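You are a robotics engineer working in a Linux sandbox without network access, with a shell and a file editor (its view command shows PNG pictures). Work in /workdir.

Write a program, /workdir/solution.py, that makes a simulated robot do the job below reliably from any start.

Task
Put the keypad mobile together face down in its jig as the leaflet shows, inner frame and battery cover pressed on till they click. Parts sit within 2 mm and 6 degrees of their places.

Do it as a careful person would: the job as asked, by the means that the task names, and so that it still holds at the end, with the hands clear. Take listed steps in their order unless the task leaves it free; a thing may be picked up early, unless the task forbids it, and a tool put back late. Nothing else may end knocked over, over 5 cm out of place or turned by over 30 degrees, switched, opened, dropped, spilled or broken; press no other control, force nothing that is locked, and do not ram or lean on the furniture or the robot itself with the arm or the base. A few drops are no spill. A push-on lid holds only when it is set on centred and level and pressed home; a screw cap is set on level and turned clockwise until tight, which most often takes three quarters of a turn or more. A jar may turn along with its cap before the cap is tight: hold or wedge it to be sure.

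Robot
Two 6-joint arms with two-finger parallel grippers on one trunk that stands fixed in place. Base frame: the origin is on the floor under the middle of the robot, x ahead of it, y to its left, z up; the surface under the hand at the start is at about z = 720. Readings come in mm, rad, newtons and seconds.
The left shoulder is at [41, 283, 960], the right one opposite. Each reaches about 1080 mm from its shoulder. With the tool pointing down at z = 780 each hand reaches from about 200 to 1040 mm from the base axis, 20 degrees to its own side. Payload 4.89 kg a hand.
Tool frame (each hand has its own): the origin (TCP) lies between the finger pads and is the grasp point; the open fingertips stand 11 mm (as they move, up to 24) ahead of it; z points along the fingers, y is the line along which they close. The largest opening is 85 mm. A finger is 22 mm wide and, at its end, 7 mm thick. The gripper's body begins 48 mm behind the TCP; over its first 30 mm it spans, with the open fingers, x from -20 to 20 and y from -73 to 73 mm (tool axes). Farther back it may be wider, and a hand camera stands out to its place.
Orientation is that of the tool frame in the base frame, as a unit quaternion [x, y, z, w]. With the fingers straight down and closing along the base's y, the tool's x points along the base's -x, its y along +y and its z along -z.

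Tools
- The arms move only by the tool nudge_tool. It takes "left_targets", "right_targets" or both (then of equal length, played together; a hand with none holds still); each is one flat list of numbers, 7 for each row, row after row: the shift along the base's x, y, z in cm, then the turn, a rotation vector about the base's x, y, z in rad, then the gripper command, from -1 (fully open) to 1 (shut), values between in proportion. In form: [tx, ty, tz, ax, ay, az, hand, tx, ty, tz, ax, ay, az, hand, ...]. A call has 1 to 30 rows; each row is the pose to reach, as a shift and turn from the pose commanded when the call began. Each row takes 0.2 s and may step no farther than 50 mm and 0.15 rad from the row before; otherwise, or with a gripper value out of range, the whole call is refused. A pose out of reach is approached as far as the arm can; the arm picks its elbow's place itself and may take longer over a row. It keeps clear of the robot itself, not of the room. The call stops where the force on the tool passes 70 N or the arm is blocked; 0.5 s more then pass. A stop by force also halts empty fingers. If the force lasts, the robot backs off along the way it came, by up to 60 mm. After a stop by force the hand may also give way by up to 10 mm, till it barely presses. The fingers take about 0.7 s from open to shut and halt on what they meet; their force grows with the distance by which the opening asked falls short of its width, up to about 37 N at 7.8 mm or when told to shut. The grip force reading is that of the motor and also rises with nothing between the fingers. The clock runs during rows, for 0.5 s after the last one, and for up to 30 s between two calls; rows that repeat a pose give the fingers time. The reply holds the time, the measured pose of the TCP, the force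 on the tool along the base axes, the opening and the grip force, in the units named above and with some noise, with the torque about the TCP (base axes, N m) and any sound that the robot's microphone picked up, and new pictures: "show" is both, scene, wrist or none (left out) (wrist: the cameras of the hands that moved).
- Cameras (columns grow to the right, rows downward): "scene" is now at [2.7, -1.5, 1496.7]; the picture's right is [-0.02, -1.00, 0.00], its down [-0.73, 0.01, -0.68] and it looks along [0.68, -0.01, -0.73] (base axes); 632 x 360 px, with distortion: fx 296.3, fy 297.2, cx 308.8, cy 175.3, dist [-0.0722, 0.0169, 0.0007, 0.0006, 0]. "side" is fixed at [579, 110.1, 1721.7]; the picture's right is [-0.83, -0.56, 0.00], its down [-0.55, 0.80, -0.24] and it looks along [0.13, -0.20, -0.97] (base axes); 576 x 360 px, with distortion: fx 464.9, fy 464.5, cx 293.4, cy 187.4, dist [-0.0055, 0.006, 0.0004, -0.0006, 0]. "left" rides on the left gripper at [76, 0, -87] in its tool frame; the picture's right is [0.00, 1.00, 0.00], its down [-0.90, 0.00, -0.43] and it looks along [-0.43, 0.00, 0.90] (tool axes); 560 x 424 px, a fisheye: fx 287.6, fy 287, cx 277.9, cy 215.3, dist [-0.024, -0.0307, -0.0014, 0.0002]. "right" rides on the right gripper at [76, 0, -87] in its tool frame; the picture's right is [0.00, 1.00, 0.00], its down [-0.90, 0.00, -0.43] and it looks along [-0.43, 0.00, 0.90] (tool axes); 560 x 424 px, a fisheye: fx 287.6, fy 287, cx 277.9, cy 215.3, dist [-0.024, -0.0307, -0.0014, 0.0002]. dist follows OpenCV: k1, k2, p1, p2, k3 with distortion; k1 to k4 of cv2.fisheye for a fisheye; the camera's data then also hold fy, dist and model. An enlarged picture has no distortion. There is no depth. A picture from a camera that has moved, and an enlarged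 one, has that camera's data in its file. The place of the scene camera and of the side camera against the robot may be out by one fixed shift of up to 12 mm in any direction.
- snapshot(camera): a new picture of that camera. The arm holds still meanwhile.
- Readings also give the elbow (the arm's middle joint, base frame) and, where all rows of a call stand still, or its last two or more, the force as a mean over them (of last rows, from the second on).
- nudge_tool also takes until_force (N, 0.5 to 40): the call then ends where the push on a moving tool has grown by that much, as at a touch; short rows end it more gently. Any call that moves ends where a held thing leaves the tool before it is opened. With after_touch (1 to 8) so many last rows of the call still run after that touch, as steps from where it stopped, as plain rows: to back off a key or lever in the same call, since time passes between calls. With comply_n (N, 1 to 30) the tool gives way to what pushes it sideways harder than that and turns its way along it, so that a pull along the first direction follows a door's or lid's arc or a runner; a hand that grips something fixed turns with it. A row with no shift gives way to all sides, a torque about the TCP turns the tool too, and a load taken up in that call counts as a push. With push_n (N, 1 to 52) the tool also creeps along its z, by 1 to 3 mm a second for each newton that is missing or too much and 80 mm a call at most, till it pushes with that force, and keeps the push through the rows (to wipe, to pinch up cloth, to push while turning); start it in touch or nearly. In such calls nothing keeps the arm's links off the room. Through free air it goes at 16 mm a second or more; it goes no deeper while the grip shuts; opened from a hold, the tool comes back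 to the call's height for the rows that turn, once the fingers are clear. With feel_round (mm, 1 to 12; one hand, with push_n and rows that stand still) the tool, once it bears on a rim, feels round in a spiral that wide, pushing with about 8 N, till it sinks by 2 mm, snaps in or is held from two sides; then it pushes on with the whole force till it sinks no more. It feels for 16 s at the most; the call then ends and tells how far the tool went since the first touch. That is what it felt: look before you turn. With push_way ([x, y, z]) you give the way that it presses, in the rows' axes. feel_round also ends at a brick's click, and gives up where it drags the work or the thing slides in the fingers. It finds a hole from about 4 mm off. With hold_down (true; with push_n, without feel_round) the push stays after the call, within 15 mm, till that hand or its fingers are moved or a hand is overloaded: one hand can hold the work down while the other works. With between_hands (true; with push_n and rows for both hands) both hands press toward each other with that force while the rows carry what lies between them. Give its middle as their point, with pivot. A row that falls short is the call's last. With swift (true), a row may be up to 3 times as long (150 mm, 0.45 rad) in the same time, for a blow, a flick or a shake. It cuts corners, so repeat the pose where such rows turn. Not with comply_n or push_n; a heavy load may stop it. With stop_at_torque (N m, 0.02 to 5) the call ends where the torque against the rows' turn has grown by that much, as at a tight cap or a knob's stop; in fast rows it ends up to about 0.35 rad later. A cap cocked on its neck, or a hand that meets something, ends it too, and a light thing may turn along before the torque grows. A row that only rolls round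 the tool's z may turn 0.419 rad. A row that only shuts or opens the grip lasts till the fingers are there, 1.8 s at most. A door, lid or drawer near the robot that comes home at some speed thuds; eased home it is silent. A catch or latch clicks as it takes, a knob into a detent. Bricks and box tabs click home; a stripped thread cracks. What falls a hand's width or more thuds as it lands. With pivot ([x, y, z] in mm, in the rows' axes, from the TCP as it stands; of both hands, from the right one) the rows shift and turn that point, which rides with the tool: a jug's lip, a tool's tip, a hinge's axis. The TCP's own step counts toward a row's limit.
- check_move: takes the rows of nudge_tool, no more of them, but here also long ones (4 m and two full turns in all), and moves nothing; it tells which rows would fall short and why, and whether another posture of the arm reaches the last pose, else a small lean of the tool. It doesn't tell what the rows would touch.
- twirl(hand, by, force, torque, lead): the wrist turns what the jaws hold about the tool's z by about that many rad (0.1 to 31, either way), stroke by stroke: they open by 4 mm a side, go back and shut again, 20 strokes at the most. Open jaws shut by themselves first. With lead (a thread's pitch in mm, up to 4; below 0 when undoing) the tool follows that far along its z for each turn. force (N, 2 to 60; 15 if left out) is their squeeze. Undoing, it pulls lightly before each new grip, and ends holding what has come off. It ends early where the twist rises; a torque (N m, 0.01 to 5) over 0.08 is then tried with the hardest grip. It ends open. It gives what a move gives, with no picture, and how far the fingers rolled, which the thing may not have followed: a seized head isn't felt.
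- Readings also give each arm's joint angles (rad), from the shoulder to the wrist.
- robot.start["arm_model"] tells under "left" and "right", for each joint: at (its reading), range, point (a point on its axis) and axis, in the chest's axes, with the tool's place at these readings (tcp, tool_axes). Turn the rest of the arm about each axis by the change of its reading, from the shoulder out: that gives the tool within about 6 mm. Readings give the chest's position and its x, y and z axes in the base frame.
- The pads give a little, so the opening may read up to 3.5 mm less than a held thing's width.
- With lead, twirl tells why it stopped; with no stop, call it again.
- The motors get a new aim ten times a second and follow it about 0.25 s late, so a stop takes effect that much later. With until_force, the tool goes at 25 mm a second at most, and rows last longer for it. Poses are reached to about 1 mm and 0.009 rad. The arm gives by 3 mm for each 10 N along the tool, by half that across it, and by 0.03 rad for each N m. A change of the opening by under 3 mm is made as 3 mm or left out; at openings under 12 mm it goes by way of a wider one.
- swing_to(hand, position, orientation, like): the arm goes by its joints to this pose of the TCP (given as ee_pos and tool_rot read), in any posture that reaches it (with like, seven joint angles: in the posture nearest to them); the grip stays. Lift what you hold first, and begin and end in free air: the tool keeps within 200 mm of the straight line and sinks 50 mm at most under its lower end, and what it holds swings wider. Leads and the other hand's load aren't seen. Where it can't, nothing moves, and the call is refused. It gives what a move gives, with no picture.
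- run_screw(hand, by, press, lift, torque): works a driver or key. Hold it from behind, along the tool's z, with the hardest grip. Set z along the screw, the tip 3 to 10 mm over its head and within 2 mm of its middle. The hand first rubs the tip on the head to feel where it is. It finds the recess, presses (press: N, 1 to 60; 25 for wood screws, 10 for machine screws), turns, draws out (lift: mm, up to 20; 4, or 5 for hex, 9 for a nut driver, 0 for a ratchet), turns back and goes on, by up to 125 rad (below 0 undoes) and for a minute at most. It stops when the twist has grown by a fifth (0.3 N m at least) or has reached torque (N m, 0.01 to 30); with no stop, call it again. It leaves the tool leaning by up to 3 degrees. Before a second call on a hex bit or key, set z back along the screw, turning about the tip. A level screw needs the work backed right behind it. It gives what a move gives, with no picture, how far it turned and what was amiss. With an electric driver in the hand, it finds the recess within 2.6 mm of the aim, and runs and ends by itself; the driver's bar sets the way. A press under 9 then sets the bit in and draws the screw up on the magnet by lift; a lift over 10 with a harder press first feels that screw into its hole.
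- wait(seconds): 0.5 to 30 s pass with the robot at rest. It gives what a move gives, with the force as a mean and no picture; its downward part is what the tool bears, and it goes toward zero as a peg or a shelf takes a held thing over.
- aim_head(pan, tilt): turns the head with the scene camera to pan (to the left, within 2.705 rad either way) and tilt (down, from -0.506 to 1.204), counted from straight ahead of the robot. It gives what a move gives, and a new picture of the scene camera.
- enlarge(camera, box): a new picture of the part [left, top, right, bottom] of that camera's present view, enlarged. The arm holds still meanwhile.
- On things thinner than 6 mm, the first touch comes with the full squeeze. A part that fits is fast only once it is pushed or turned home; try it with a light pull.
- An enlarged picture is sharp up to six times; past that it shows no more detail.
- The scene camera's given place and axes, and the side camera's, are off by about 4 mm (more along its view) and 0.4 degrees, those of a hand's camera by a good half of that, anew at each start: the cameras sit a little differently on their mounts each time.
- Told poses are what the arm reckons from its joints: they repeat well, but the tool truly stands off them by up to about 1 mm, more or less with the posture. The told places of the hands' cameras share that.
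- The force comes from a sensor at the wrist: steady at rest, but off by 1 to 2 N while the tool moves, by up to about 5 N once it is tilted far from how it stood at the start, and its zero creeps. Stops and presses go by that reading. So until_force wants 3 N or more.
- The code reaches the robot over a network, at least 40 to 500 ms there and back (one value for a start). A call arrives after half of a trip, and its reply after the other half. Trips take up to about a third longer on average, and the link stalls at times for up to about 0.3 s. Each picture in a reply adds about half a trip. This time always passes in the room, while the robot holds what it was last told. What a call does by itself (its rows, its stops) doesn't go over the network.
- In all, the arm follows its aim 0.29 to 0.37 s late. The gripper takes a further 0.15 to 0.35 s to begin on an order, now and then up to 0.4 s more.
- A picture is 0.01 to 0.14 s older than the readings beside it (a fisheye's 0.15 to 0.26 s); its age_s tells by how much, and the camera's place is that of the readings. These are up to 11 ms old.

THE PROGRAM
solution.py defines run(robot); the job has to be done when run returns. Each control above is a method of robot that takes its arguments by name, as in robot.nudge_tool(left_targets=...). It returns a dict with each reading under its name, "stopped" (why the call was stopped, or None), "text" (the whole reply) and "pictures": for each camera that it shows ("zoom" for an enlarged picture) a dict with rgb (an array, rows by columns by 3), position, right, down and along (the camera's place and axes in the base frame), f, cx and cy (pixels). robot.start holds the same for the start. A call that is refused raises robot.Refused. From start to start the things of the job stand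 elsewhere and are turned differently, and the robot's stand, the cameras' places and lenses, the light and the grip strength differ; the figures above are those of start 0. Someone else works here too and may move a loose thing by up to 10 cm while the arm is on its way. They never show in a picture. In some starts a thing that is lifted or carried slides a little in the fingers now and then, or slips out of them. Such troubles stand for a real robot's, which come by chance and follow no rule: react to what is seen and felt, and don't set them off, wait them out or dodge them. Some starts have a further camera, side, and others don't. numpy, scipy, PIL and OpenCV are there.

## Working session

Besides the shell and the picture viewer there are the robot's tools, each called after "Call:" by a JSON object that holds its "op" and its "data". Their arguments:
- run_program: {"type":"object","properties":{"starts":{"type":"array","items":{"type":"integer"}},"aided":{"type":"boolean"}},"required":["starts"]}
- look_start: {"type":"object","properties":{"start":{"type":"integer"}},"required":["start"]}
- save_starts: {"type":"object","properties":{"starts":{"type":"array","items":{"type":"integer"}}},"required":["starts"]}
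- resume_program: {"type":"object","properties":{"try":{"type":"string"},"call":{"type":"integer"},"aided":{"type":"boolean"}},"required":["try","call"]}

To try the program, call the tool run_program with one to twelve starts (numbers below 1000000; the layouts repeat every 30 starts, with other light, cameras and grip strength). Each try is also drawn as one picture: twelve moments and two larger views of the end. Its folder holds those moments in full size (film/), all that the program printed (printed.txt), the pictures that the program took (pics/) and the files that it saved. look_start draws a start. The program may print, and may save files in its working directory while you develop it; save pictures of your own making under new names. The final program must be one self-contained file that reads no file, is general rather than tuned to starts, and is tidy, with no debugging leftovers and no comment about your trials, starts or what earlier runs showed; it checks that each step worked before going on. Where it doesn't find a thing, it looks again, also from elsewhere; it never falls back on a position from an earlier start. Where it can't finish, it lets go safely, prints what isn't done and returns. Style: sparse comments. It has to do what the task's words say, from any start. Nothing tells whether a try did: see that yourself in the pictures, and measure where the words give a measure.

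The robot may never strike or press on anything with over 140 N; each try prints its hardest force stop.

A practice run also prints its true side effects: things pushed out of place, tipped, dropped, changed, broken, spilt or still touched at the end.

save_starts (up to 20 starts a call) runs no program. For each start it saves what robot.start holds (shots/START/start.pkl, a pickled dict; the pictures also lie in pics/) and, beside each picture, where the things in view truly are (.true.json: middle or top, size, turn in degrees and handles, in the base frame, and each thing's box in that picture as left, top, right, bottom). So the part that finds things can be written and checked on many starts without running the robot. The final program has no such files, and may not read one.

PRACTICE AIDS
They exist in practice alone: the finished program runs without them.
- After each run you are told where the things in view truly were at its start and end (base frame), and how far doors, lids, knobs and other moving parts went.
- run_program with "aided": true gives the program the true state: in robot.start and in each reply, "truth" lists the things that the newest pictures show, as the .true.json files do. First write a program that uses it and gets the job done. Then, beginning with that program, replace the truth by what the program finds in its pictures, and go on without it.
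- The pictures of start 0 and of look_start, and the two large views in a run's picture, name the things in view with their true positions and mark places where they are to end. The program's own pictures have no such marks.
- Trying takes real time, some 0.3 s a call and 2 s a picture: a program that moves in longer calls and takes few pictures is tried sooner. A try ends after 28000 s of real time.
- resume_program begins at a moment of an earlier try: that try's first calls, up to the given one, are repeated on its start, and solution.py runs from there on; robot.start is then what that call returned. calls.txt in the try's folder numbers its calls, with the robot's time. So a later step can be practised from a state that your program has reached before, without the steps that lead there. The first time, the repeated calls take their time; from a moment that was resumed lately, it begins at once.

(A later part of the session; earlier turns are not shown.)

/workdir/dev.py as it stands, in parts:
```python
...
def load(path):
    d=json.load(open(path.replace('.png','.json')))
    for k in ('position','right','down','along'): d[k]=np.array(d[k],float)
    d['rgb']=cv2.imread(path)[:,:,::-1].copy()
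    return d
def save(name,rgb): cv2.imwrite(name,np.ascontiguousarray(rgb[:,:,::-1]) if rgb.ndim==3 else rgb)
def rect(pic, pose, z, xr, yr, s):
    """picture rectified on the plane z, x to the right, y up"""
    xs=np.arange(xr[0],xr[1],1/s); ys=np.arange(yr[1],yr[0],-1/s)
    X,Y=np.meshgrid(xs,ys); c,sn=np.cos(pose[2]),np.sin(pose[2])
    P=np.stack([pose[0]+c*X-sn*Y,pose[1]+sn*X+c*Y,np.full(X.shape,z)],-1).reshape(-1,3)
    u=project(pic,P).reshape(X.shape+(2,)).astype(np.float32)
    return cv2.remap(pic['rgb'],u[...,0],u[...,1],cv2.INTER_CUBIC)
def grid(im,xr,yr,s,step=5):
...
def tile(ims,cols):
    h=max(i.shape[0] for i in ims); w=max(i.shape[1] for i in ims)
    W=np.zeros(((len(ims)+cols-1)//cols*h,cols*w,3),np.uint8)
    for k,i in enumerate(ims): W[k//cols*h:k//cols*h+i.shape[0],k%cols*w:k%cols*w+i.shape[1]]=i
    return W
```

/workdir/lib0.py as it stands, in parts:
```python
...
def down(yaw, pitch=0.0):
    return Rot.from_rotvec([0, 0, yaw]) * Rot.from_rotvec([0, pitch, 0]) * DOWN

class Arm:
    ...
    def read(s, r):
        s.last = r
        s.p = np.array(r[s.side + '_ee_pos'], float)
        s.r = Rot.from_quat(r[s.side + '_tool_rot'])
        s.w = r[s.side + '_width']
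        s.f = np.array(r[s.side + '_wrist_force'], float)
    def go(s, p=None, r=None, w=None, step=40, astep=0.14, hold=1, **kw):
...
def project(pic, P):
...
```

View /workdir/tmp/a.png

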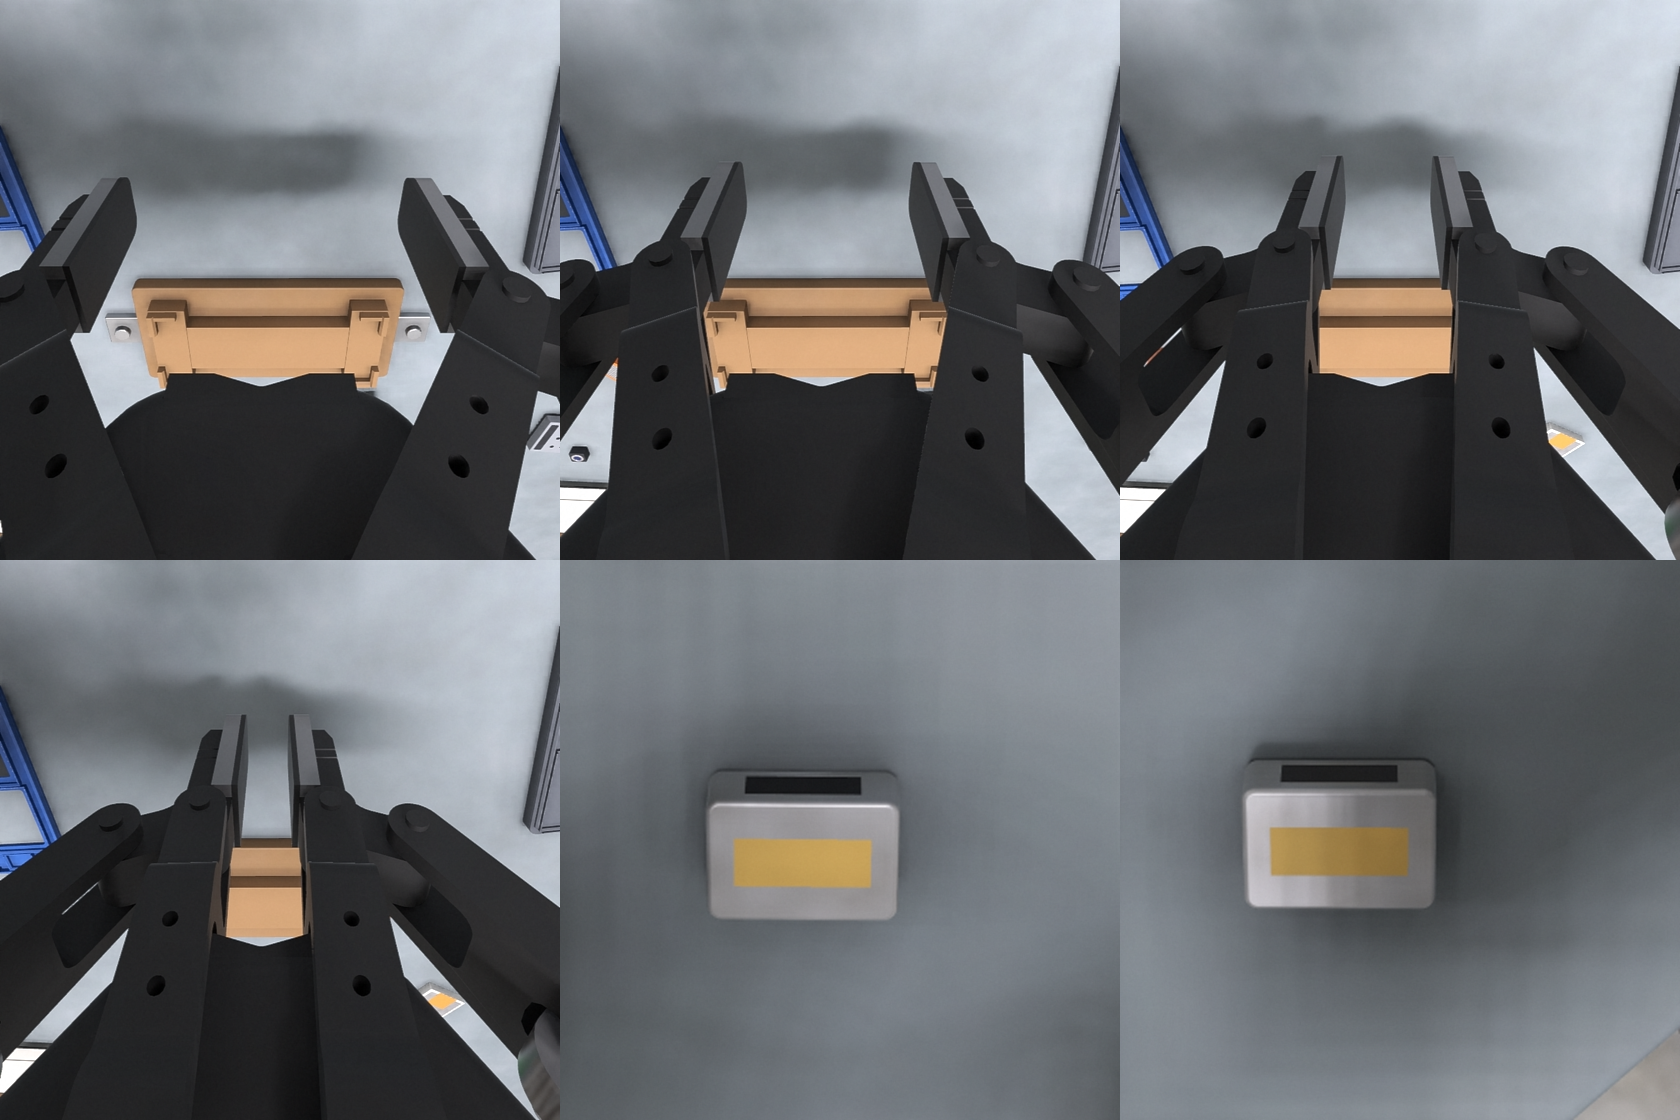

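```bash
cd /workdir; cat > ex5.py <<'E'
def run(robot):
    R = Arm(robot, 'right')
    def raw(rows):
        res = robot.nudge_tool(right_targets=[float(x) for r in rows for x in (list(np.array(r[:3])/10)+list(r[3:])+[R.g])])
        R.read(res); R.cp = R.cp + rows[-1][:3]; R.cr = Rot.from_rotvec(rows[-1][3:])*R.cr
    def rep(tag):
        print(tag, np.round(R.cp,2), np.round(R.p-R.cp,2), np.round((R.r*R.cr.inv()).as_rotvec(),4), R.last['time_s'])
    R.go([740,-100,800], down(0), hold=3); rep('a')
    for i in range(12):
        raw([[4,4,4,0,0,0.04],[.2,.2,.2,0,0,0.002],[.2,.2,.2,0,0,0.002]]); rep('back')
    for i in range(8):
        raw([[0,0,0,0,0,0.002]]*2); rep('rot')
    for i in range(8):
        raw([[0,0,0,0,0.002,0]]*2); rep('rot y')
    for i in range(6):
        raw([[1.4,0,0,0,0,0]]*2); rep('1.4')
    for i in range(6):
        raw([[0,2.4,0,0,0,0]]*2); rep('2.4')
    for i in range(8):
        R.read(robot.wait(seconds=3)); rep('wait')
    for i in range(8):
        raw([[0,0,-10,0,0,0]]*2); rep('down')
        raw([[0,0,10,0,0,0]]*2); rep('up')
E
cat lib0.py ex5.py > solution.py
```

```text
(no output)
```

Call:
{"op": "run_program", "data": {"starts": [0]}}

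```text
start 0: the program ran to its end; ended at 96 s after 65 calls; force stops 0; side effects: none; picture: runs/008_start0/film.png
truly, at the start (base frame, mm): blue front shell middle [709.0, -133.0, 725.0], turned 4.0 degrees; red earpiece middle [814.0, 245.0, 722.0], turned -19.0 degrees; silver charging socket middle [533.0, -44.0, 722.0], turned -48.0 degrees; white display middle [928.0, 146.0, 722.0], turned 146.0 degrees; grey keypad middle [911.0, 249.0, 723.0], turned 83.0 degrees; green main board middle [888.0, 41.0, 730.0], turned -82.0 degrees; yellow torch lamp middle [612.0, -190.0, 723.0], turned 129.0 degrees; black phone camera middle [939.0, -180.0, 723.0], turned -93.0 degrees; gold vibration motor middle [936.0, -72.0, 723.0], turned -107.0 degrees; orange ringer middle [827.0, -126.0, 723.0], turned 133.0 degrees; keypad mobile battery middle [787.0, -278.0, 723.0], turned 12.0 degrees; grey inner frame middle [671.0, 188.0, 725.0], turned 8.0 degrees; blue battery cover middle [661.0, 314.0, 724.0], turned -168.0 degrees; return label middle [823.0, 355.0, 795.0], turned -90.0 degrees; brown mailer right inner wall middle [672.0, 417.0, 721.0], turned to 0.0 degrees (shut 90.0, open 0.0); brown mailer right wall top middle [672.0, 449.0, 721.0], turned to 0.0 degrees (shut 90.0, open 0.0)
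truly, at the end (base frame, mm): blue front shell middle [709.0, -133.0, 725.0], turned 4.0 degrees; red earpiece middle [814.0, 245.0, 722.0], turned -19.0 degrees; silver charging socket middle [533.0, -44.0, 722.0], turned -48.0 degrees; white display middle [928.0, 146.0, 722.0], turned 146.0 degrees; grey keypad middle [911.0, 249.0, 723.0], turned 83.0 degrees; green main board middle [888.0, 41.0, 730.0], turned -82.0 degrees; yellow torch lamp middle [612.0, -190.0, 723.0], turned 129.0 degrees; black phone camera middle [939.0, -180.0, 723.0], turned -93.0 degrees; gold vibration motor middle [936.0, -72.0, 723.0], turned -107.0 degrees; orange ringer middle [827.0, -126.0, 723.0], turned 133.0 degrees; keypad mobile battery middle [787.0, -278.0, 723.0], turned 12.0 degrees; grey inner frame middle [671.0, 188.0, 725.0], turned 8.0 degrees; blue battery cover middle [661.0, 314.0, 724.0], turned -168.0 degrees; return label middle [823.0, 355.0, 795.0], turned -90.0 degrees; keypad mobile leaflet middle [1098.0, -43.0, 853.0], turned -95.0 degrees; brown mailer right inner wall middle [672.0, 417.0, 721.0], turned to 0.0 degrees (shut 90.0, open 0.0)
truly, parts that move: brown mailer right inner wall turns from 90 (shut) to 0 (open) degrees: 0 at the start, 0 to 0 on the way, 0 at the end; brown mailer right wall top turns from 90 (shut) to 0 (open) degrees: 0 at the start, 0 to 0 on the way, 0 at the end
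 ] 37.7
1.4 [745.2 -97.6 802.4] [-0.   0.2  0.1] [ 0.0017 -0.002  -0.    ] 38.8
1.4 [746.6 -97.6 802.4] [-0.4  0.6  0.1] [ 0.0017 -0.002  -0.    ] 39.9
1.4 [748.  -97.6 802.4] [0.1 0.5 0.2] [ 0.0017 -0.002  -0.    ] 41.0
1.4 [749.4 -97.6 802.4] [-0.3  0.2  0.2] [ 0.0017 -0.002  -0.    ] 42.1
1.4 [750.8 -97.6 802.4] [-0.1  0.5  0.1] [ 0.0017 -0.002  -0.    ] 43.3
2.4 [750.8 -95.2 802.4] [0.1 0.2 0.3] [ 0.0017 -0.002  -0.    ] 44.4
2.4 [750.8 -92.8 802.4] [ 0.3 -0.2  0.1] [ 0.0017 -0.002  -0.    ] 45.5
2.4 [750.8 -90.4 802.4] [-0.  -0.1 -0. ] [ 0.0017 -0.002  -0.    ] 46.6
2.4 [750.8 -88.  802.4] [-0.1 -0.5  0.2] [ 0.0017 -0.002  -0.    ] 47.7
2.4 [750.8 -85.6 802.4] [-0.  -0.2  0.1] [ 0.0017 -0.002  -0.    ] 48.8
2.4 [750.8 -83.2 802.4] [0.1 0.4 0.1] [ 0.0017 -0.002  -0.    ] 49.9
wait [750.8 -83.2 802.4] [0.1 0.3 0.1] [ 0.0017 -0.002  -0.    ] 53.5
wait [750.8 -83.2 802.4] [0.1 0.3 0.1] [ 0.0017 -0.002  -0.    ] 57.0
wait [750.8 -83.2 802.4] [0.1 0.3 0.1] [ 0.0017 -0.002  -0.    ] 60.6
wait [750.8 -83.2 802.4] [0.1 0.3 0.1] [ 0.0017 -0.002  -0.    ] 64.1
wait [750.8 -83.2 802.4] [0.1 0.3 0.1] [ 0.0017 -0.002  -0.    ] 67.7
wait [750.8 -83.2 802.4] [0.1 0.3 0.1] [ 0.0017 -0.002  -0.    ] 71.2
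wait [750.8 -83.2 802.4] [0.1 0.3 0.1] [ 0.0017 -0.002  -0.    ] 74.8
wait [750.8 -83.2 802.4] [0.1 0.3 0.1] [ 0.0017 -0.002  -0.    ] 78.3
down [750.8 -83.2 792.4] [0.3 0.2 0.3] [ 0.0017 -0.002  -0.    ] 79.5
up [750.8 -83.2 802.4] [-0.1  0.3 -0.3] [ 0.0017  0.     -0.    ] 80.6
down [750.8 -83.2 792.4] [-0.   0.4 -0.1] [ 0.0017 -0.002  -0.    ] 81.7
up [750.8 -83.2 802.4] [-0.   0.2 -0.4] [ 0.0017  0.     -0.    ] 82.8
down [750.8 -83.2 792.4] [-0.1  0.3 -0.1] [ 0.0017 -0.002  -0.    ] 83.9
up [750.8 -83.2 802.4] [-0.2  0.1 -0.1] [ 0.0017  0.     -0.    ] 85.0
down [750.8 -83.2 792.4] [ 0.1  0.3 -0. ] [ 0.0017 -0.002  -0.    ] 86.1
up [750.8 -83.2 802.4] [-0.1  0.2  0.2] [ 0.0017  0.     -0.    ] 87.2
down [750.8 -83.2 792.4] [ 0.1  0.3 -0. ] [ 0.0017 -0.002  -0.    ] 88.3
up [750.8 -83.2 802.4] [-0.3  0.2  0.1] [ 0.0017  0.     -0.    ] 89.5
down [750.8 -83.2 792.4] [-0.   0.2  0.1] [ 0.0017 -0.002  -0.    ] 90.6
up [750.8 -83.2 802.4] [ 0.2  0.3 -0. ] [ 0.0017  0.     -0.    ] 91.7
down [750.8 -83.2 792.4] [-0.1  0.3  0.2] [ 0.0017 -0.002  -0.    ] 92.8
up [750.8 -83.2 802.4] [-0.1  0.3  0.4] [ 0.0017  0.     -0.    ] 93.9
down [750.8 -83.2 792.4] [-0.   0.5  0.1] [ 0.0017 -0.002  -0.    ] 95.0
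up [750.8 -83.2 802.4] [ 0.2  0.1 -0.1] [ 0.0017  0.     -0.    ] 96.1
```

```bash
cd /workdir; head -34 runs/008_start0/printed.txt
```

```text
a [ 740. -100.  800.] [-0.1  0.3 -0.1] [ 0.    -0.002 -0.002] 2.9
back [740.2 -99.8 800.2] [-0.1  0.4 -0.3] [ 0.    -0.002  0.002] 4.2
back [740.4 -99.6 800.4] [0.1 0.  0.3] [ 0.    -0.002  0.004] 5.6
back [740.6 -99.4 800.6] [0.1 0.2 0.3] [ 0.    -0.002 -0.002] 6.9
back [740.8 -99.2 800.8] [-0.3  0.4  0.1] [ 0.    -0.002 -0.   ] 8.2
back [741. -99. 801.] [-0.  -0.1  0.3] [ 0.    -0.002 -0.   ] 9.5
back [741.2 -98.8 801.2] [-0.5 -0.1  0.4] [ 0.002 -0.004 -0.002] 10.8
back [741.4 -98.6 801.4] [-0.  -0.1  0.5] [ 0.    -0.002 -0.   ] 12.1
back [741.6 -98.4 801.6] [-0.2 -0.2  0.3] [ 0.    -0.004 -0.002] 13.4
back [741.8 -98.2 801.8] [-0.6 -0.4 -0. ] [ 0.    -0.002  0.002] 14.7
back [742. -98. 802.] [ 0.1 -0.1  0.2] [ 0.    -0.004  0.002] 16.1
back [742.2 -97.8 802.2] [-0.2  0.2 -0.3] [ 0.    -0.002 -0.002] 17.4
back [742.4 -97.6 802.4] [-0.   0.3  0.2] [ 0.    -0.004 -0.002] 18.7
rot [742.4 -97.6 802.4] [-0.   0.4  0.2] [ 0.0001 -0.004  -0.004 ] 19.8
rot [742.4 -97.6 802.4] [-0.   0.4  0.2] [ 0.0001 -0.004  -0.006 ] 20.9
rot [742.4 -97.6 802.4] [-0.   0.4  0.1] [ 0.0001 -0.004   0.002 ] 22.0
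rot [742.4 -97.6 802.4] [-0.   0.4  0.1] [ 0.0001 -0.004  -0.    ] 23.1
rot [742.4 -97.6 802.4] [-0.   0.4  0.1] [ 0.0001 -0.004  -0.002 ] 24.2
rot [742.4 -97.6 802.4] [-0.   0.4  0.1] [ 0.0001 -0.004  -0.004 ] 25.3
rot [742.4 -97.6 802.4] [-0.   0.4  0.1] [ 0.0001 -0.004   0.002 ] 26.4
rot [742.4 -97.6 802.4] [-0.   0.4  0.1] [ 0.0001 -0.004  -0.    ] 27.6
rot y [742.4 -97.6 802.4] [-0.   0.4  0.1] [ 0.0001 -0.006  -0.    ] 28.7
rot y [742.4 -97.6 802.4] [0.1 0.4 0.1] [ 0.0019  0.002  -0.    ] 29.8
rot y [742.4 -97.6 802.4] [0.1 0.4 0.1] [ 0.0019  0.     -0.    ] 31.0
rot y [742.4 -97.6 802.4] [0.1 0.4 0.1] [ 0.0019 -0.002  -0.    ] 32.1
rot y [742.4 -97.6 802.4] [0.1 0.4 0.1] [ 0.0019 -0.004  -0.    ] 33.2
rot y [742.4 -97.6 802.4] [0.2 0.4 0.2] [ 0.0017  0.002  -0.    ] 34.4
rot y [742.4 -97.6 802.4] [0.2 0.4 0.1] [ 0.0017  0.     -0.    ] 35.5
rot y [742.4 -97.6 802.4] [0.2 0.4 0.2] [ 0.0017 -0.002  -0.    ] 36.6
1.4 [743.8 -97.6 802.4] [-0.3  0.1  0.1] [ 0.0017 -0.002  -0.    ] 37.7
1.4 [745.2 -97.6 802.4] [-0.   0.2  0.1] [ 0.0017 -0.002  -0.    ] 38.8
1.4 [746.6 -97.6 802.4] [-0.4  0.6  0.1] [ 0.0017 -0.002  -0.    ] 39.9
1.4 [748.  -97.6 802.4] [0.1 0.5 0.2] [ 0.0017 -0.002  -0.    ] 41.0
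1.4 [749.4 -97.6 802.4] [-0.3  0.2  0.2] [ 0.0017 -0.002  -0.    ] 42.1
```

```bash
cd /workdir; mkdir -p src; cat > src/a_head.py <<'E'
"""Assembles the keypad mobile in its jig. Lengths in mm, angles in rad."""
import cv2
import numpy as np
from scipy.ndimage import gaussian_filter1d
from scipy.spatial.transform import Rotation as Rot

TABLE = 720.0
UP = np.array([0.0, 0.0, 1.0])


def turn(yaw):
    return Rot.from_rotvec([0, 0, yaw])


def wrap(angle, period=2 * np.pi):
    return (angle + period / 2) % period - period / 2


class Pose:
    def __init__(self, p, r=None):
        self.p = np.array(p, float)
        self.r = Rot.identity() if r is None else r

    def __matmul__(self, other):
        return Pose(self.apply(other.p), self.r * other.r)

    def apply(self, points):
        return self.r.apply(points) + self.p

    def inv(self):
        return Pose(-self.r.inv().apply(self.p), self.r.inv())

    def moved(self, shift):
        return Pose(self.p + shift, self.r)

    @property
    def yaw(self):
        x = self.r.apply([1, 0, 0])
        return np.arctan2(x[1], x[0])

    @property
    def tilt(self):
        return np.arccos(np.clip(self.r.apply(UP)[2], -1, 1))

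E
cat > src/b_shapes.py <<'E'

# ---------------------------------------------------------------- shapes

COLOURS = dict(
    table=(128, 140, 152), blue=(55, 95, 180), black=(45, 47, 52), dark=(62, 66, 76), grey=(92, 98, 110),
    pale=(145, 152, 168), silver=(190, 190, 198), white=(225, 228, 235), red=(195, 62, 60),
    gold=(200, 160, 70), brass=(180, 135, 35), amber=(185, 115, 25), orange=(230, 115, 55),
    yellow=(235, 200, 55), green=(42, 120, 72), navy=(28, 42, 90), brown=(150, 112, 78))


def tone(rgb):
    """Brightness and two colour axes, in which a change of light is a mere offset."""
    r, g, b = np.moveaxis(np.log(np.asarray(rgb, np.float32) + 14), -1, 0)
    return np.stack([(r + g + b) / 3, 0.9 * (r - b), 1.2 * (g - (r + b) / 2)], -1)


class Patch:
    """A level rectangle with round corners; `foot` is the lower end of its side walls."""

    def __init__(self, colour, z, lx, ly=None, r=0.0, x=0.0, y=0.0, foot=None, weight=1.0):
        self.colour, self.z, self.foot, self.weight = colour, z, foot, weight
        self.mid = np.array([x, y], float)
        self.r = lx / 2 if ly is None else max(r, 0.01)
        self.core = np.array([lx, ly or lx]) / 2 - self.r

    def distance(self, xy):
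        d = np.abs(xy - self.mid) - self.core
        return np.linalg.norm(np.maximum(d, 0), axis=-1) + np.minimum(d.max(-1), 0) - self.r

    def rim(self, gap):
        points, normals = [], []
        for k, sign in enumerate([(1, 1), (-1, 1), (-1, -1), (1, -1)]):
            corner = self.mid + self.core * sign
            n = int(round(self.r * np.pi / 2 / min(gap, 0.6 * self.r + 0.5)))
            for a in (k + (np.arange(n) + 0.5) / max(n, 1)) * np.pi / 2:
                normals.append(np.array([np.cos(a), np.sin(a)]))
                points.append(corner + self.r * normals[-1])
            out = np.array([np.cos((k + 1) * np.pi / 2), np.sin((k + 1) * np.pi / 2)])
            length = 2 * self.core[k % 2]
            n = int(round(length / gap))
            for t in (np.arange(n) + 0.5) / max(n, 1) * length:
                normals.append(out)
                points.append(corner + self.r * out + t * np.array([-out[1], out[0]]))
        return np.array(points), np.array(normals)


class Shape:
    """The edges and colours of a thing seen from above; later patches cover earlier ones."""

    def __init__(self, patches, period=2 * np.pi):
        self.patches, self.period = patches, period
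        body = patches[0]
        self.size = 2 * (body.core + body.r)
        self.top = body.z
        gap = np.clip(self.size.sum() / 70, 0.6, 2.0)
        rows = []
        for k, patch in enumerate(patches):
            xy, out = patch.rim(gap)
            inner, outer = self.cover(xy - 0.3 * out), self.cover(xy + 0.3 * out)
            for q, n, i, o in zip(xy, out, inner, outer):
                if i != k or o > k or not patch.weight:
                    continue
                step = tone(COLOURS[patches[o].colour if o >= 0 else 'table']) - tone(COLOURS[patch.colour])
                rows.append([*q, patch.z, *n, 0, *step, patch.weight, o < 0, 0, k])
                if patch.foot is not None:
                    rows.append([*q, patch.foot, *n, 0, *step, patch.weight, o < 0, 1, k])
        rows = np.array(rows)
        self.points, self.normals, self.steps = rows[:, :3], rows[:, 3:6], rows[:, 6:9]
        self.weights, self.outer, self.foot = rows[:, 9], rows[:, 10] > 0, rows[:, 11] > 0
        self.patch = rows[:, 12].astype(int)

    def cover(self, xy):
        index = np.full(len(xy), -1)
        for k, patch in enumerate(self.patches):
            index[patch.distance(xy) < 0] = k
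        return index

E
cat > devfit.py <<'E'
exec(open('src/a_head.py').read()); exec(open('src/b_shapes.py').read())
from dev import project, rect, grid, tile, save, pickle
from scipy.optimize import least_squares
def corrected(pic, c):
    """c: camera shift (3) and turn (3) in the camera's axes"""
    A=np.array([pic['right'],pic['down'],pic['along']]).T
    u,_,v=np.linalg.svd(A); A=u@v
    B=A@Rot.from_rotvec(c[3:]).as_matrix()
    return dict(pic,position=pic['position']+A@c[:3],right=B[:,0],down=B[:,1],along=B[:,2])
def edges(pic, P, N, span, step=None):
    T=np.cross(UP,N)
    u=project(pic,P); t=project(pic,P+0.1*T)-u; t/=np.linalg.norm(t,axis=1)[:,None]
    n=np.stack([t[:,1],-t[:,0]],1); n*=np.sign(((project(pic,P+0.1*N)-u)*n).sum(1))[:,None]
    s=np.arange(-span-3,span+3.01,0.5)
    im=pic.setdefault('tone',tone(cv2.GaussianBlur(pic['rgb'].astype(np.float32),(0,0),0.6)))
    prof=0
    for k in (-2,-1,0,1,2):
        q=(u[:,None]+s[None,:,None]*n[:,None]+k*t[:,None]).astype(np.float32)
        prof=prof+cv2.remap(im,q[...,0],q[...,1],cv2.INTER_LINEAR,borderMode=cv2.BORDER_REPLICATE)/5
    g=gaussian_filter1d(prof,1.6,axis=1,order=1)*2
    m=np.linalg.norm(g,axis=2) if step is None else (g*(step/np.linalg.norm(step,axis=1)[:,None])[:,None]).sum(2)
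    m2=m*np.exp(-0.5*(s/span)**2); m2[:,:6]=-1; m2[:,-6:]=-1
    j=m2.argmax(1); i=np.arange(len(j))
    for _ in range(2): j=np.clip(j+(m[i,j+1]>m[i,j])-1*(m[i,j-1]>m[i,j]),1,len(s)-2)
    a,b,c=m[i,j-1],m[i,j],m[i,j+1]
    d=s[j]+0.5*np.clip(0.5*(a-c)/np.minimum(a-2*b+c,-1e-9),-1,1)
    ok=(u>6).all(1)&(u<554).all(1)&(b>0.015)
    return u+d[:,None]*n,n,ok,b
E
cat > cal1.py <<'E'
from devfit import *
V=pickle.load(open('runs/006_start0/views.pkl','rb'))
pics=[v[0][0] for k,v in V.items() if k[0]=='shell' and v]
print(len(pics))
def model(q):
    return [Patch('black',q[0],q[1],q[2],1.0,x=q[3]),Patch('table',q[4],q[5],q[6],2.0,x=q[7])]
x=np.r_[np.zeros(6),709,-133,np.radians(4),1.5,36,30,-25.5,1.5,41,36,22,np.zeros(3*len(pics))]
x[0]=3.7
ref=[Patch('black',0,36,30,1.0).rim(1.0),Patch('black',0,41,36,2.0).rim(1.0)]
def pts(x):
    q=x[9:17]; out=[]
    for k,(xy,n) in enumerate(ref):
        z,lx,ly,cx=q[4*k:4*k+4]; l0=np.array([[36,30],[41,36]][k])
        ok=np.abs(n).max(1)>0.999
        p=xy[ok]+n[ok]*(np.array([lx,ly])-l0)/2+[cx,0]
        out.append(np.c_[p,np.full(len(p),z),n[ok],np.zeros(len(p)),np.full(len(p),k)])
    o=np.vstack(out); T=Pose([x[6],x[7],720],turn(x[8]))
    return T.apply(o[:,:3]),T.r.apply(o[:,3:6]),o[:,6]
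for span in (20,12,6,3,2):
    P,N,K=pts(x); obs=[]
    for i,p in enumerate(pics):
        c=corrected(p,x[:6]); c['position']=c['position']+x[17+3*i:20+3*i]
        st=np.array([tone(COLOURS['blue'])-tone(COLOURS['black' if k==0 else 'table']) for k in K])
        e,n,ok,b=edges(c,P,N,span,st)
        ok&=(K==0)|(((c['position']-P)*N).sum(1)>3)
        obs.append((e,n,ok))
    def res(x):
        P,N,K=pts(x); r=[]
        for i,(p,(e,n,ok)) in enumerate(zip(pics,obs)):
            c=corrected(p,x[:6]); c['position']=c['position']+x[17+3*i:20+3*i]
            r.append(((project(c,P)-e)*n).sum(1)[ok])
        return np.r_[np.concatenate(r),x[17:]*10,(x[12]+25.5)*100,(x[9]-1.5)*100]
    s=least_squares(res,x,loss='soft_l1',f_scale=0.3*span/2,x_scale='jac'); x=s.x
    print(span,np.round(x[:17],4),np.median(np.abs(s.fun)))
print(np.round(x[17:].reshape(-1,3),2))
pickle.dump(x,open('tmp/cal_right.pkl','wb'))
E
python3 cal1.py
```

```text
11
20 [ 3.776700e+00  1.334600e+00 -6.710000e-01  9.600000e-03 -6.600000e-03
 -2.200000e-03  7.097350e+02 -1.348530e+02  5.850000e-02  1.500000e+00
  3.573830e+01  2.998200e+01 -2.550000e+01  4.326200e+00  2.663807e+02
  3.999000e+01 -8.715600e+01] 0.260937323575964
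12 [ 3.03510000e+00  8.66300000e-01 -7.31600000e-01  7.30000000e-03
 -2.30000000e-03 -2.30000000e-03  7.09701200e+02 -1.34958600e+02
  5.77000000e-02  1.50000000e+00  3.57829000e+01  2.99307000e+01
 -2.55000000e+01  9.30866498e+05  3.56592476e+05  4.02646000e+01
  1.89370663e+05] 0.12182810031434746
6 [ 2.70300000e+00  4.48400000e-01 -7.40200000e-01  5.10000000e-03
 -3.00000000e-04 -2.40000000e-03  7.09688000e+02 -1.34982200e+02
  5.84000000e-02  1.50000000e+00  3.58090000e+01  2.99025000e+01
 -2.55000000e+01  5.40190048e+05  3.74575097e+05  4.02762000e+01
  1.93041526e+05] 0.08203797644371638
3 [ 2.56360000e+00  2.36900000e-01 -7.19300000e-01  4.00000000e-03
  5.00000000e-04 -2.40000000e-03  7.09680200e+02 -1.34988300e+02
  5.86000000e-02  1.50000000e+00  3.58203000e+01  2.98841000e+01
 -2.55000000e+01  6.64636807e+05  3.73978337e+05  4.02762000e+01
  1.93334681e+05] 0.0631072368015626
2 [ 2.50090000e+00  1.64000000e-01 -7.04900000e-01  3.70000000e-03
  9.00000000e-04 -2.40000000e-03  7.09677800e+02 -1.34987500e+02
  5.87000000e-02  1.50000000e+00  3.58240000e+01  2.98762000e+01
 -2.55000000e+01  2.11589211e+06  3.22822664e+05  4.02774000e+01
  1.80811947e+05] 0.05813036939585785
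[[ 1.000e-02 -8.730e+00 -1.605e+01]
 [ 0.000e+00  0.000e+00  0.000e+00]
 [-2.000e-02 -1.000e-02  1.200e-01]
 [-0.000e+00 -0.000e+00  0.000e+00]
 [ 1.000e-02  1.300e-01  1.900e-01]
 [-0.000e+00  0.000e+00  0.000e+00]
 [ 0.000e+00  1.000e-02  3.000e-02]
 [ 2.000e-02 -1.000e-02 -1.000e-02]
 [-1.700e-01  2.000e-02 -1.000e-02]
 [ 1.000e-02 -0.000e+00 -6.000e-02]
 [ 0.000e+00  0.000e+00  0.000e+00]]
```

```bash
cd /workdir; cat > cal1b.py <<'E'
from devfit import *
V=pickle.load(open('runs/006_start0/views.pkl','rb'))
x=pickle.load(open('tmp/cal_right.pkl','rb'))
ims=[]
for k,v in V.items():
    if k[0]=='shell' and v:
        xr=(-68,-8) if k[2]<0 else (8,68) if k[2]>0 else (-30,30)
        ims.append(grid(rect(corrected(v[0][0],x[:6]),x[6:9],721.5,xr,(-32,32),7),xr,(-32,32),7))
save('tmp/a.png',tile(ims,4))
E
python3 cal1b.py
```

```text
(no output)
```

View /workdir/tmp/a.png

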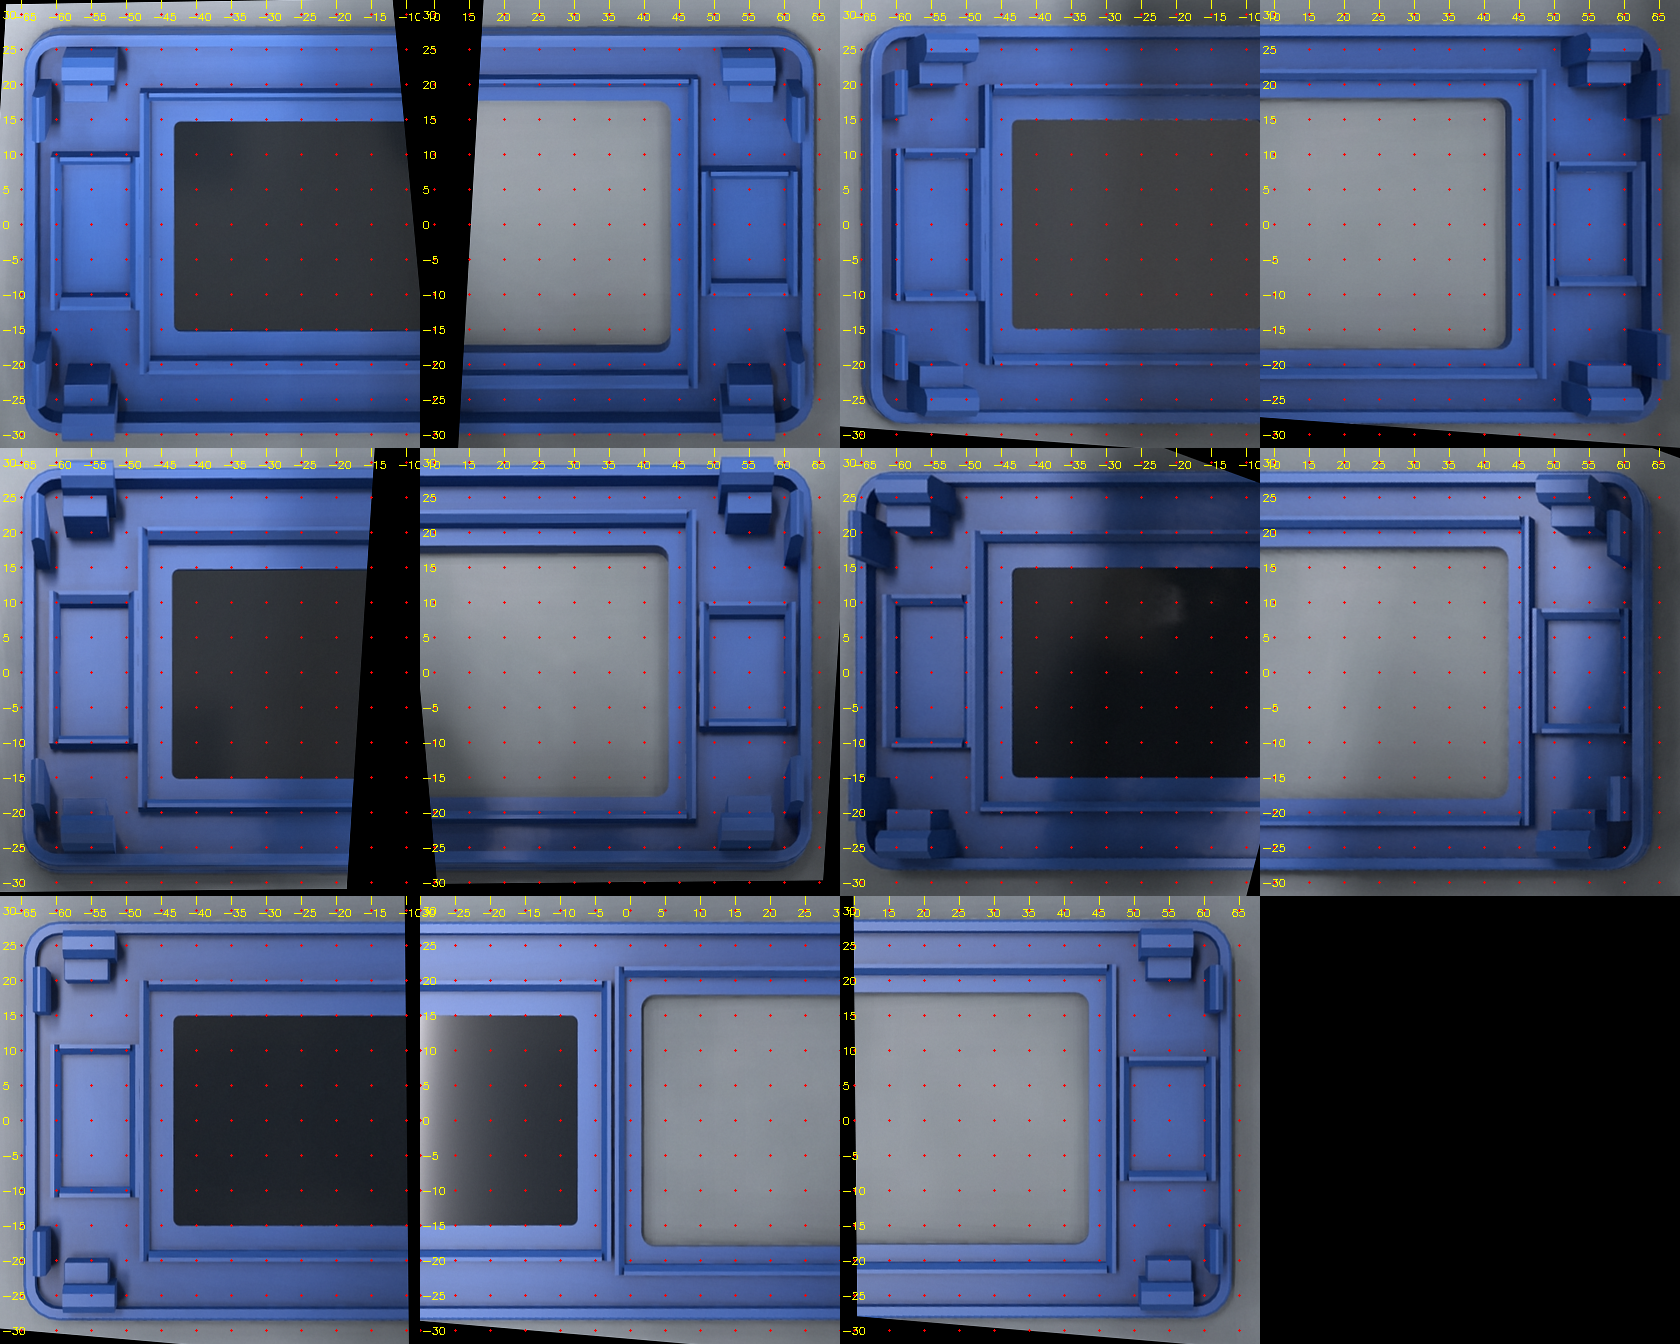

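```bash
cd /workdir; cat > cal1c.py <<'E'
from devfit import *
V=pickle.load(open('runs/006_start0/views.pkl','rb'))
x=pickle.load(open('tmp/cal_right.pkl','rb'))
def strip(key,rot,xr,yr,z=721.5,s=30,pose=x[6:9],c=x[:6]):
    p=corrected(V[key][0][0],c); ps=(pose[0],pose[1],pose[2]+rot)
    im=rect(p,ps,z,xr,yr,s).astype(np.float32); im=np.clip((im/np.percentile(im,99))**0.8*255,0,255).astype(np.uint8)
    cam=Pose([ps[0],ps[1],z],turn(ps[2])).inv().apply(p['position'])
    for v in range(int(xr[0])+1,int(xr[1])):
        cc=int(round((v-xr[0])*s)); cv2.line(im,(cc,0),(cc,8),(255,255,0),1)
        if v%2==0: cv2.putText(im,str(v),(cc-10,20),0,0.4,(255,255,0))
    cv2.putText(im,'cam %.0f %.0f %.0f'%tuple(cam),(5,im.shape[0]-5),0,0.5,(255,0,0))
    return im
if __name__=='__main__':
  ims=[]
  for k in (('shell',-90,-1,'o'),('shell',0,-1,'t'),('shell',90,-1,'o')):
    ims.append(strip(k,np.pi/2,(-32,32),(52,57)))
  for k in (('shell',0,-1,'o'),('shell',0,-1,'t'),('shell',165,-1,'o')):
    ims.append(np.hstack([strip(k,0,(-68,-41),(-2,3)),strip(k,0,(-68,-49),(16,21))]))
  for k in (('shell',0,1,'o'),('shell',0,1,'t'),('shell',165,1,'o')):
    ims.append(np.hstack([strip(k,0,(41,68),(-2,3)),strip(k,0,(49,68),(16,21))]))
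  ims.append(strip(('shell',0,0,'t'),0,(-12,8),(-2,3)))
  save('tmp/a.png',tile(ims,1))
E
python3 cal1c.py
```

```text
(no output)
```

View /workdir/tmp/a.png

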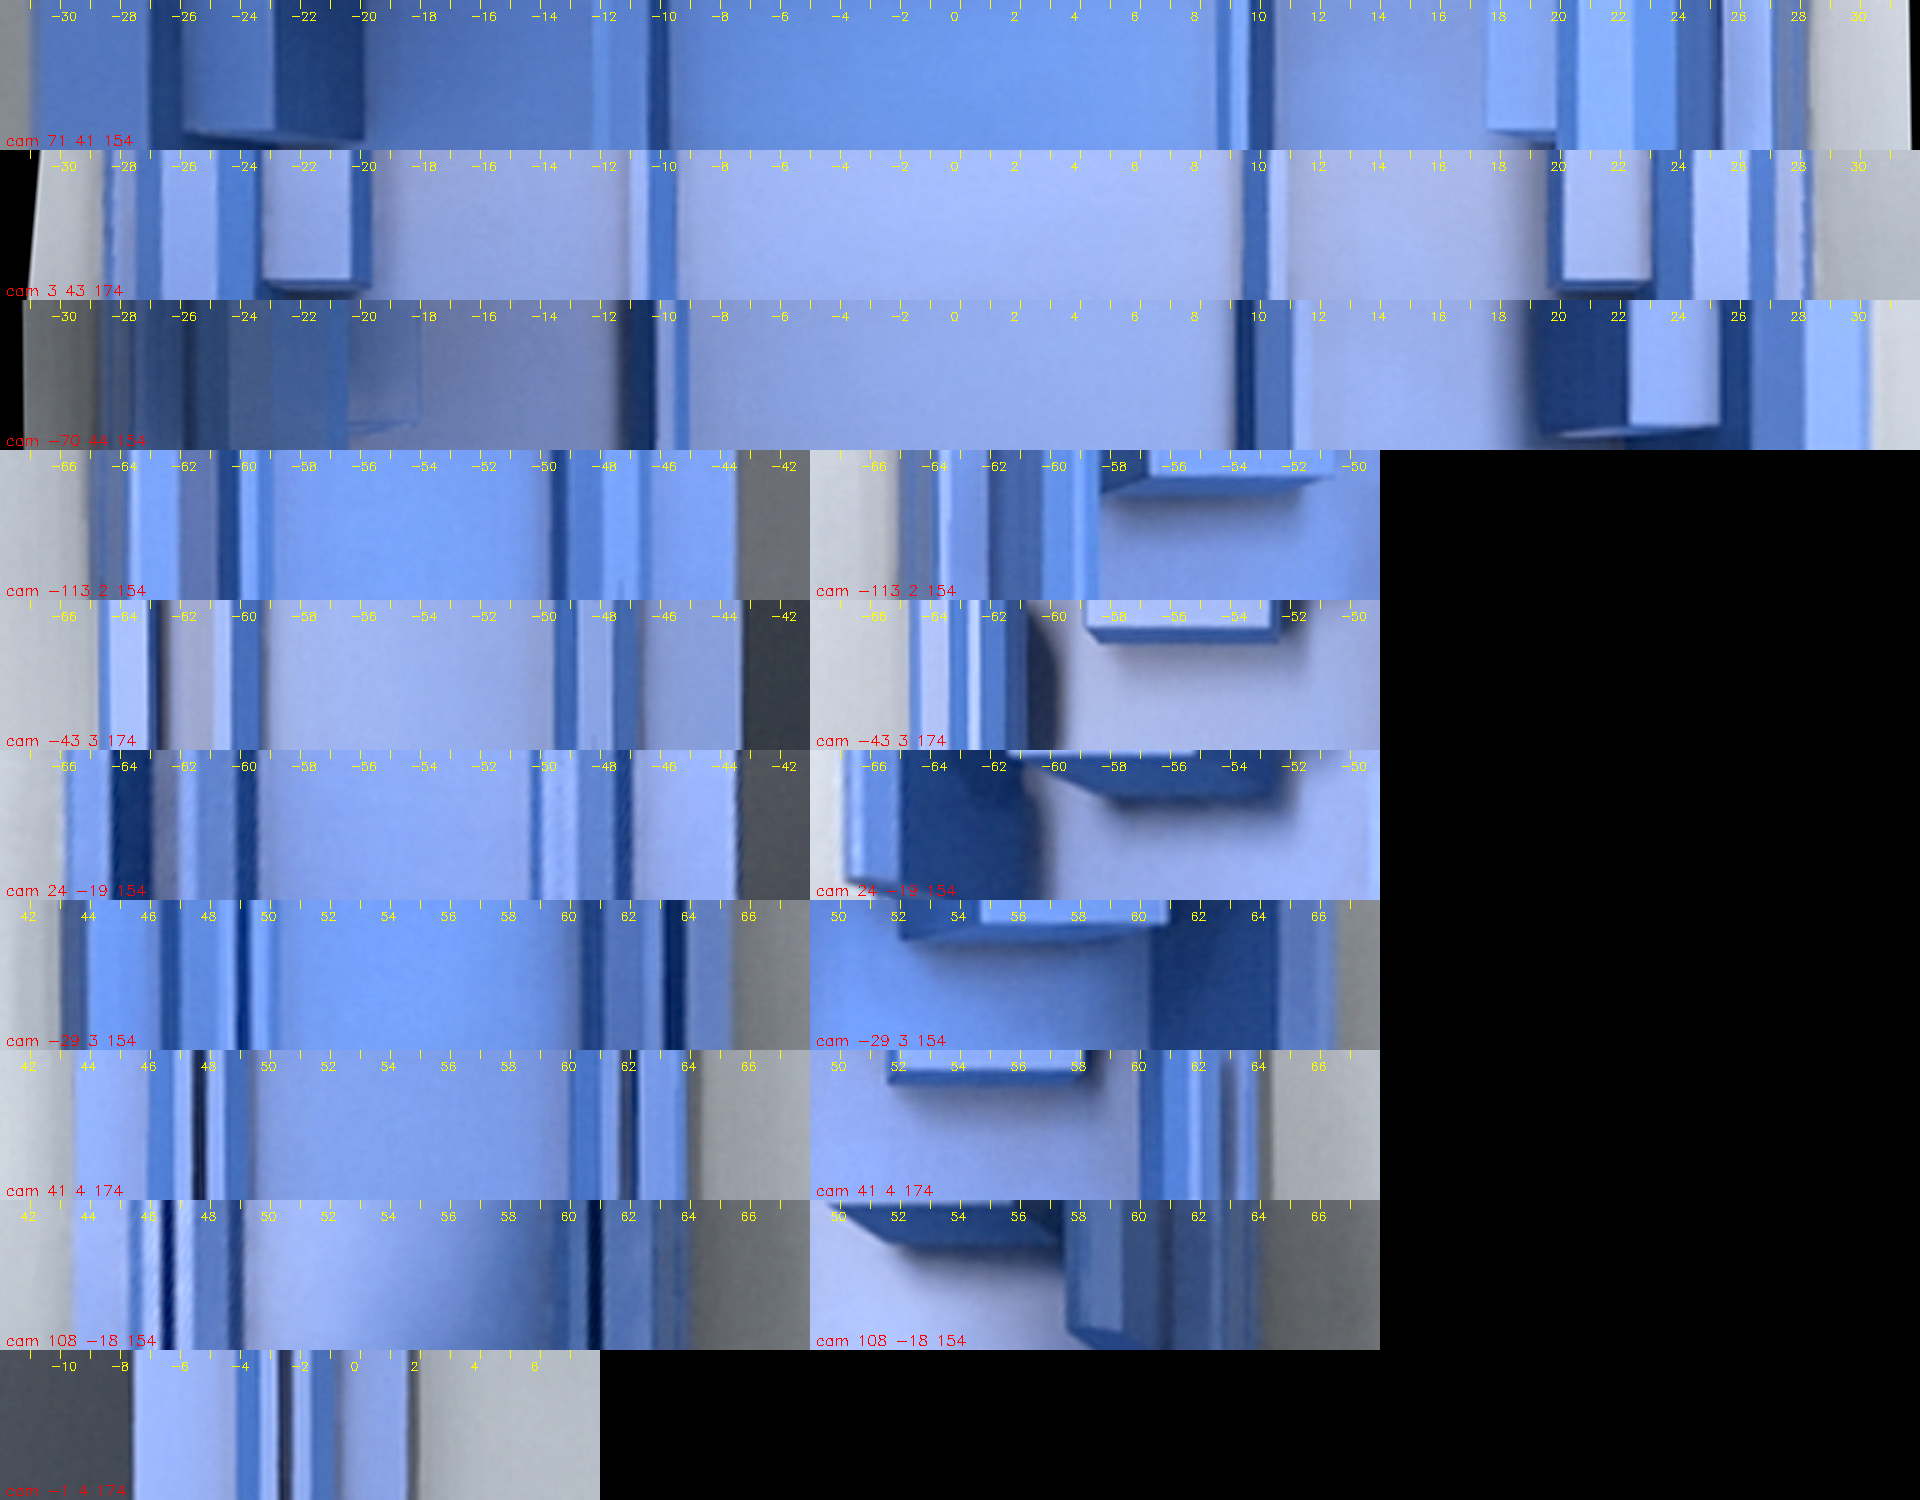

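```bash
cd /workdir; cat > cal1d.py <<'E'
from cal1c import *
pose=(671.6,188.3,np.radians(7.9)); c=np.zeros(6)
ims=[]
kw=dict(z=726.5,pose=pose,c=c,s=27)
for k in (('frame',-90,-1,'o'),('frame',0,-1,'t'),('frame',90,-1,'o')):
    ims.append(strip(k,np.pi/2,(-33,33),(53,56),**kw))
for k in (('frame',-90,1,'o'),('frame',0,1,'t'),('frame',90,1,'o')):
    ims.append(strip(k,np.pi/2,(-33,33),(-40,-37),**kw))
for k in (('frame',0,-1,'o'),('frame',0,-1,'t')):
    ims.append(strip(k,0,(-68,0),(-1.5,1.5),**kw))
ims.append(strip(('frame',0,0,'t'),0,(-34,34),(-1.5,1.5),**kw))
for k in (('frame',0,1,'o'),('frame',0,1,'t')):
    ims.append(strip(k,0,(0,68),(-1.5,1.5),**kw))
ims=[np.pad(np.clip((i.astype(float)-100)*1.7,0,255).astype(np.uint8),((0,6),(0,0),(0,0))) for i in ims]
save('tmp/a.png',tile(ims,1))
ims=[]
for y in (0,-60,60,-120):
    for e in (0,1):
        if V['jig',y] is None: continue
        xr=(-100,-30) if e else (30,100)
        ims.append(grid(rect(V['jig',y][0][e],(797.5,3,-np.pi/2),736,xr,(-48,48),6),xr,(-48,48),6))
save('tmp/b.png',tile(ims,4))
E
python3 cal1d.py
```

```text
(no output)
```

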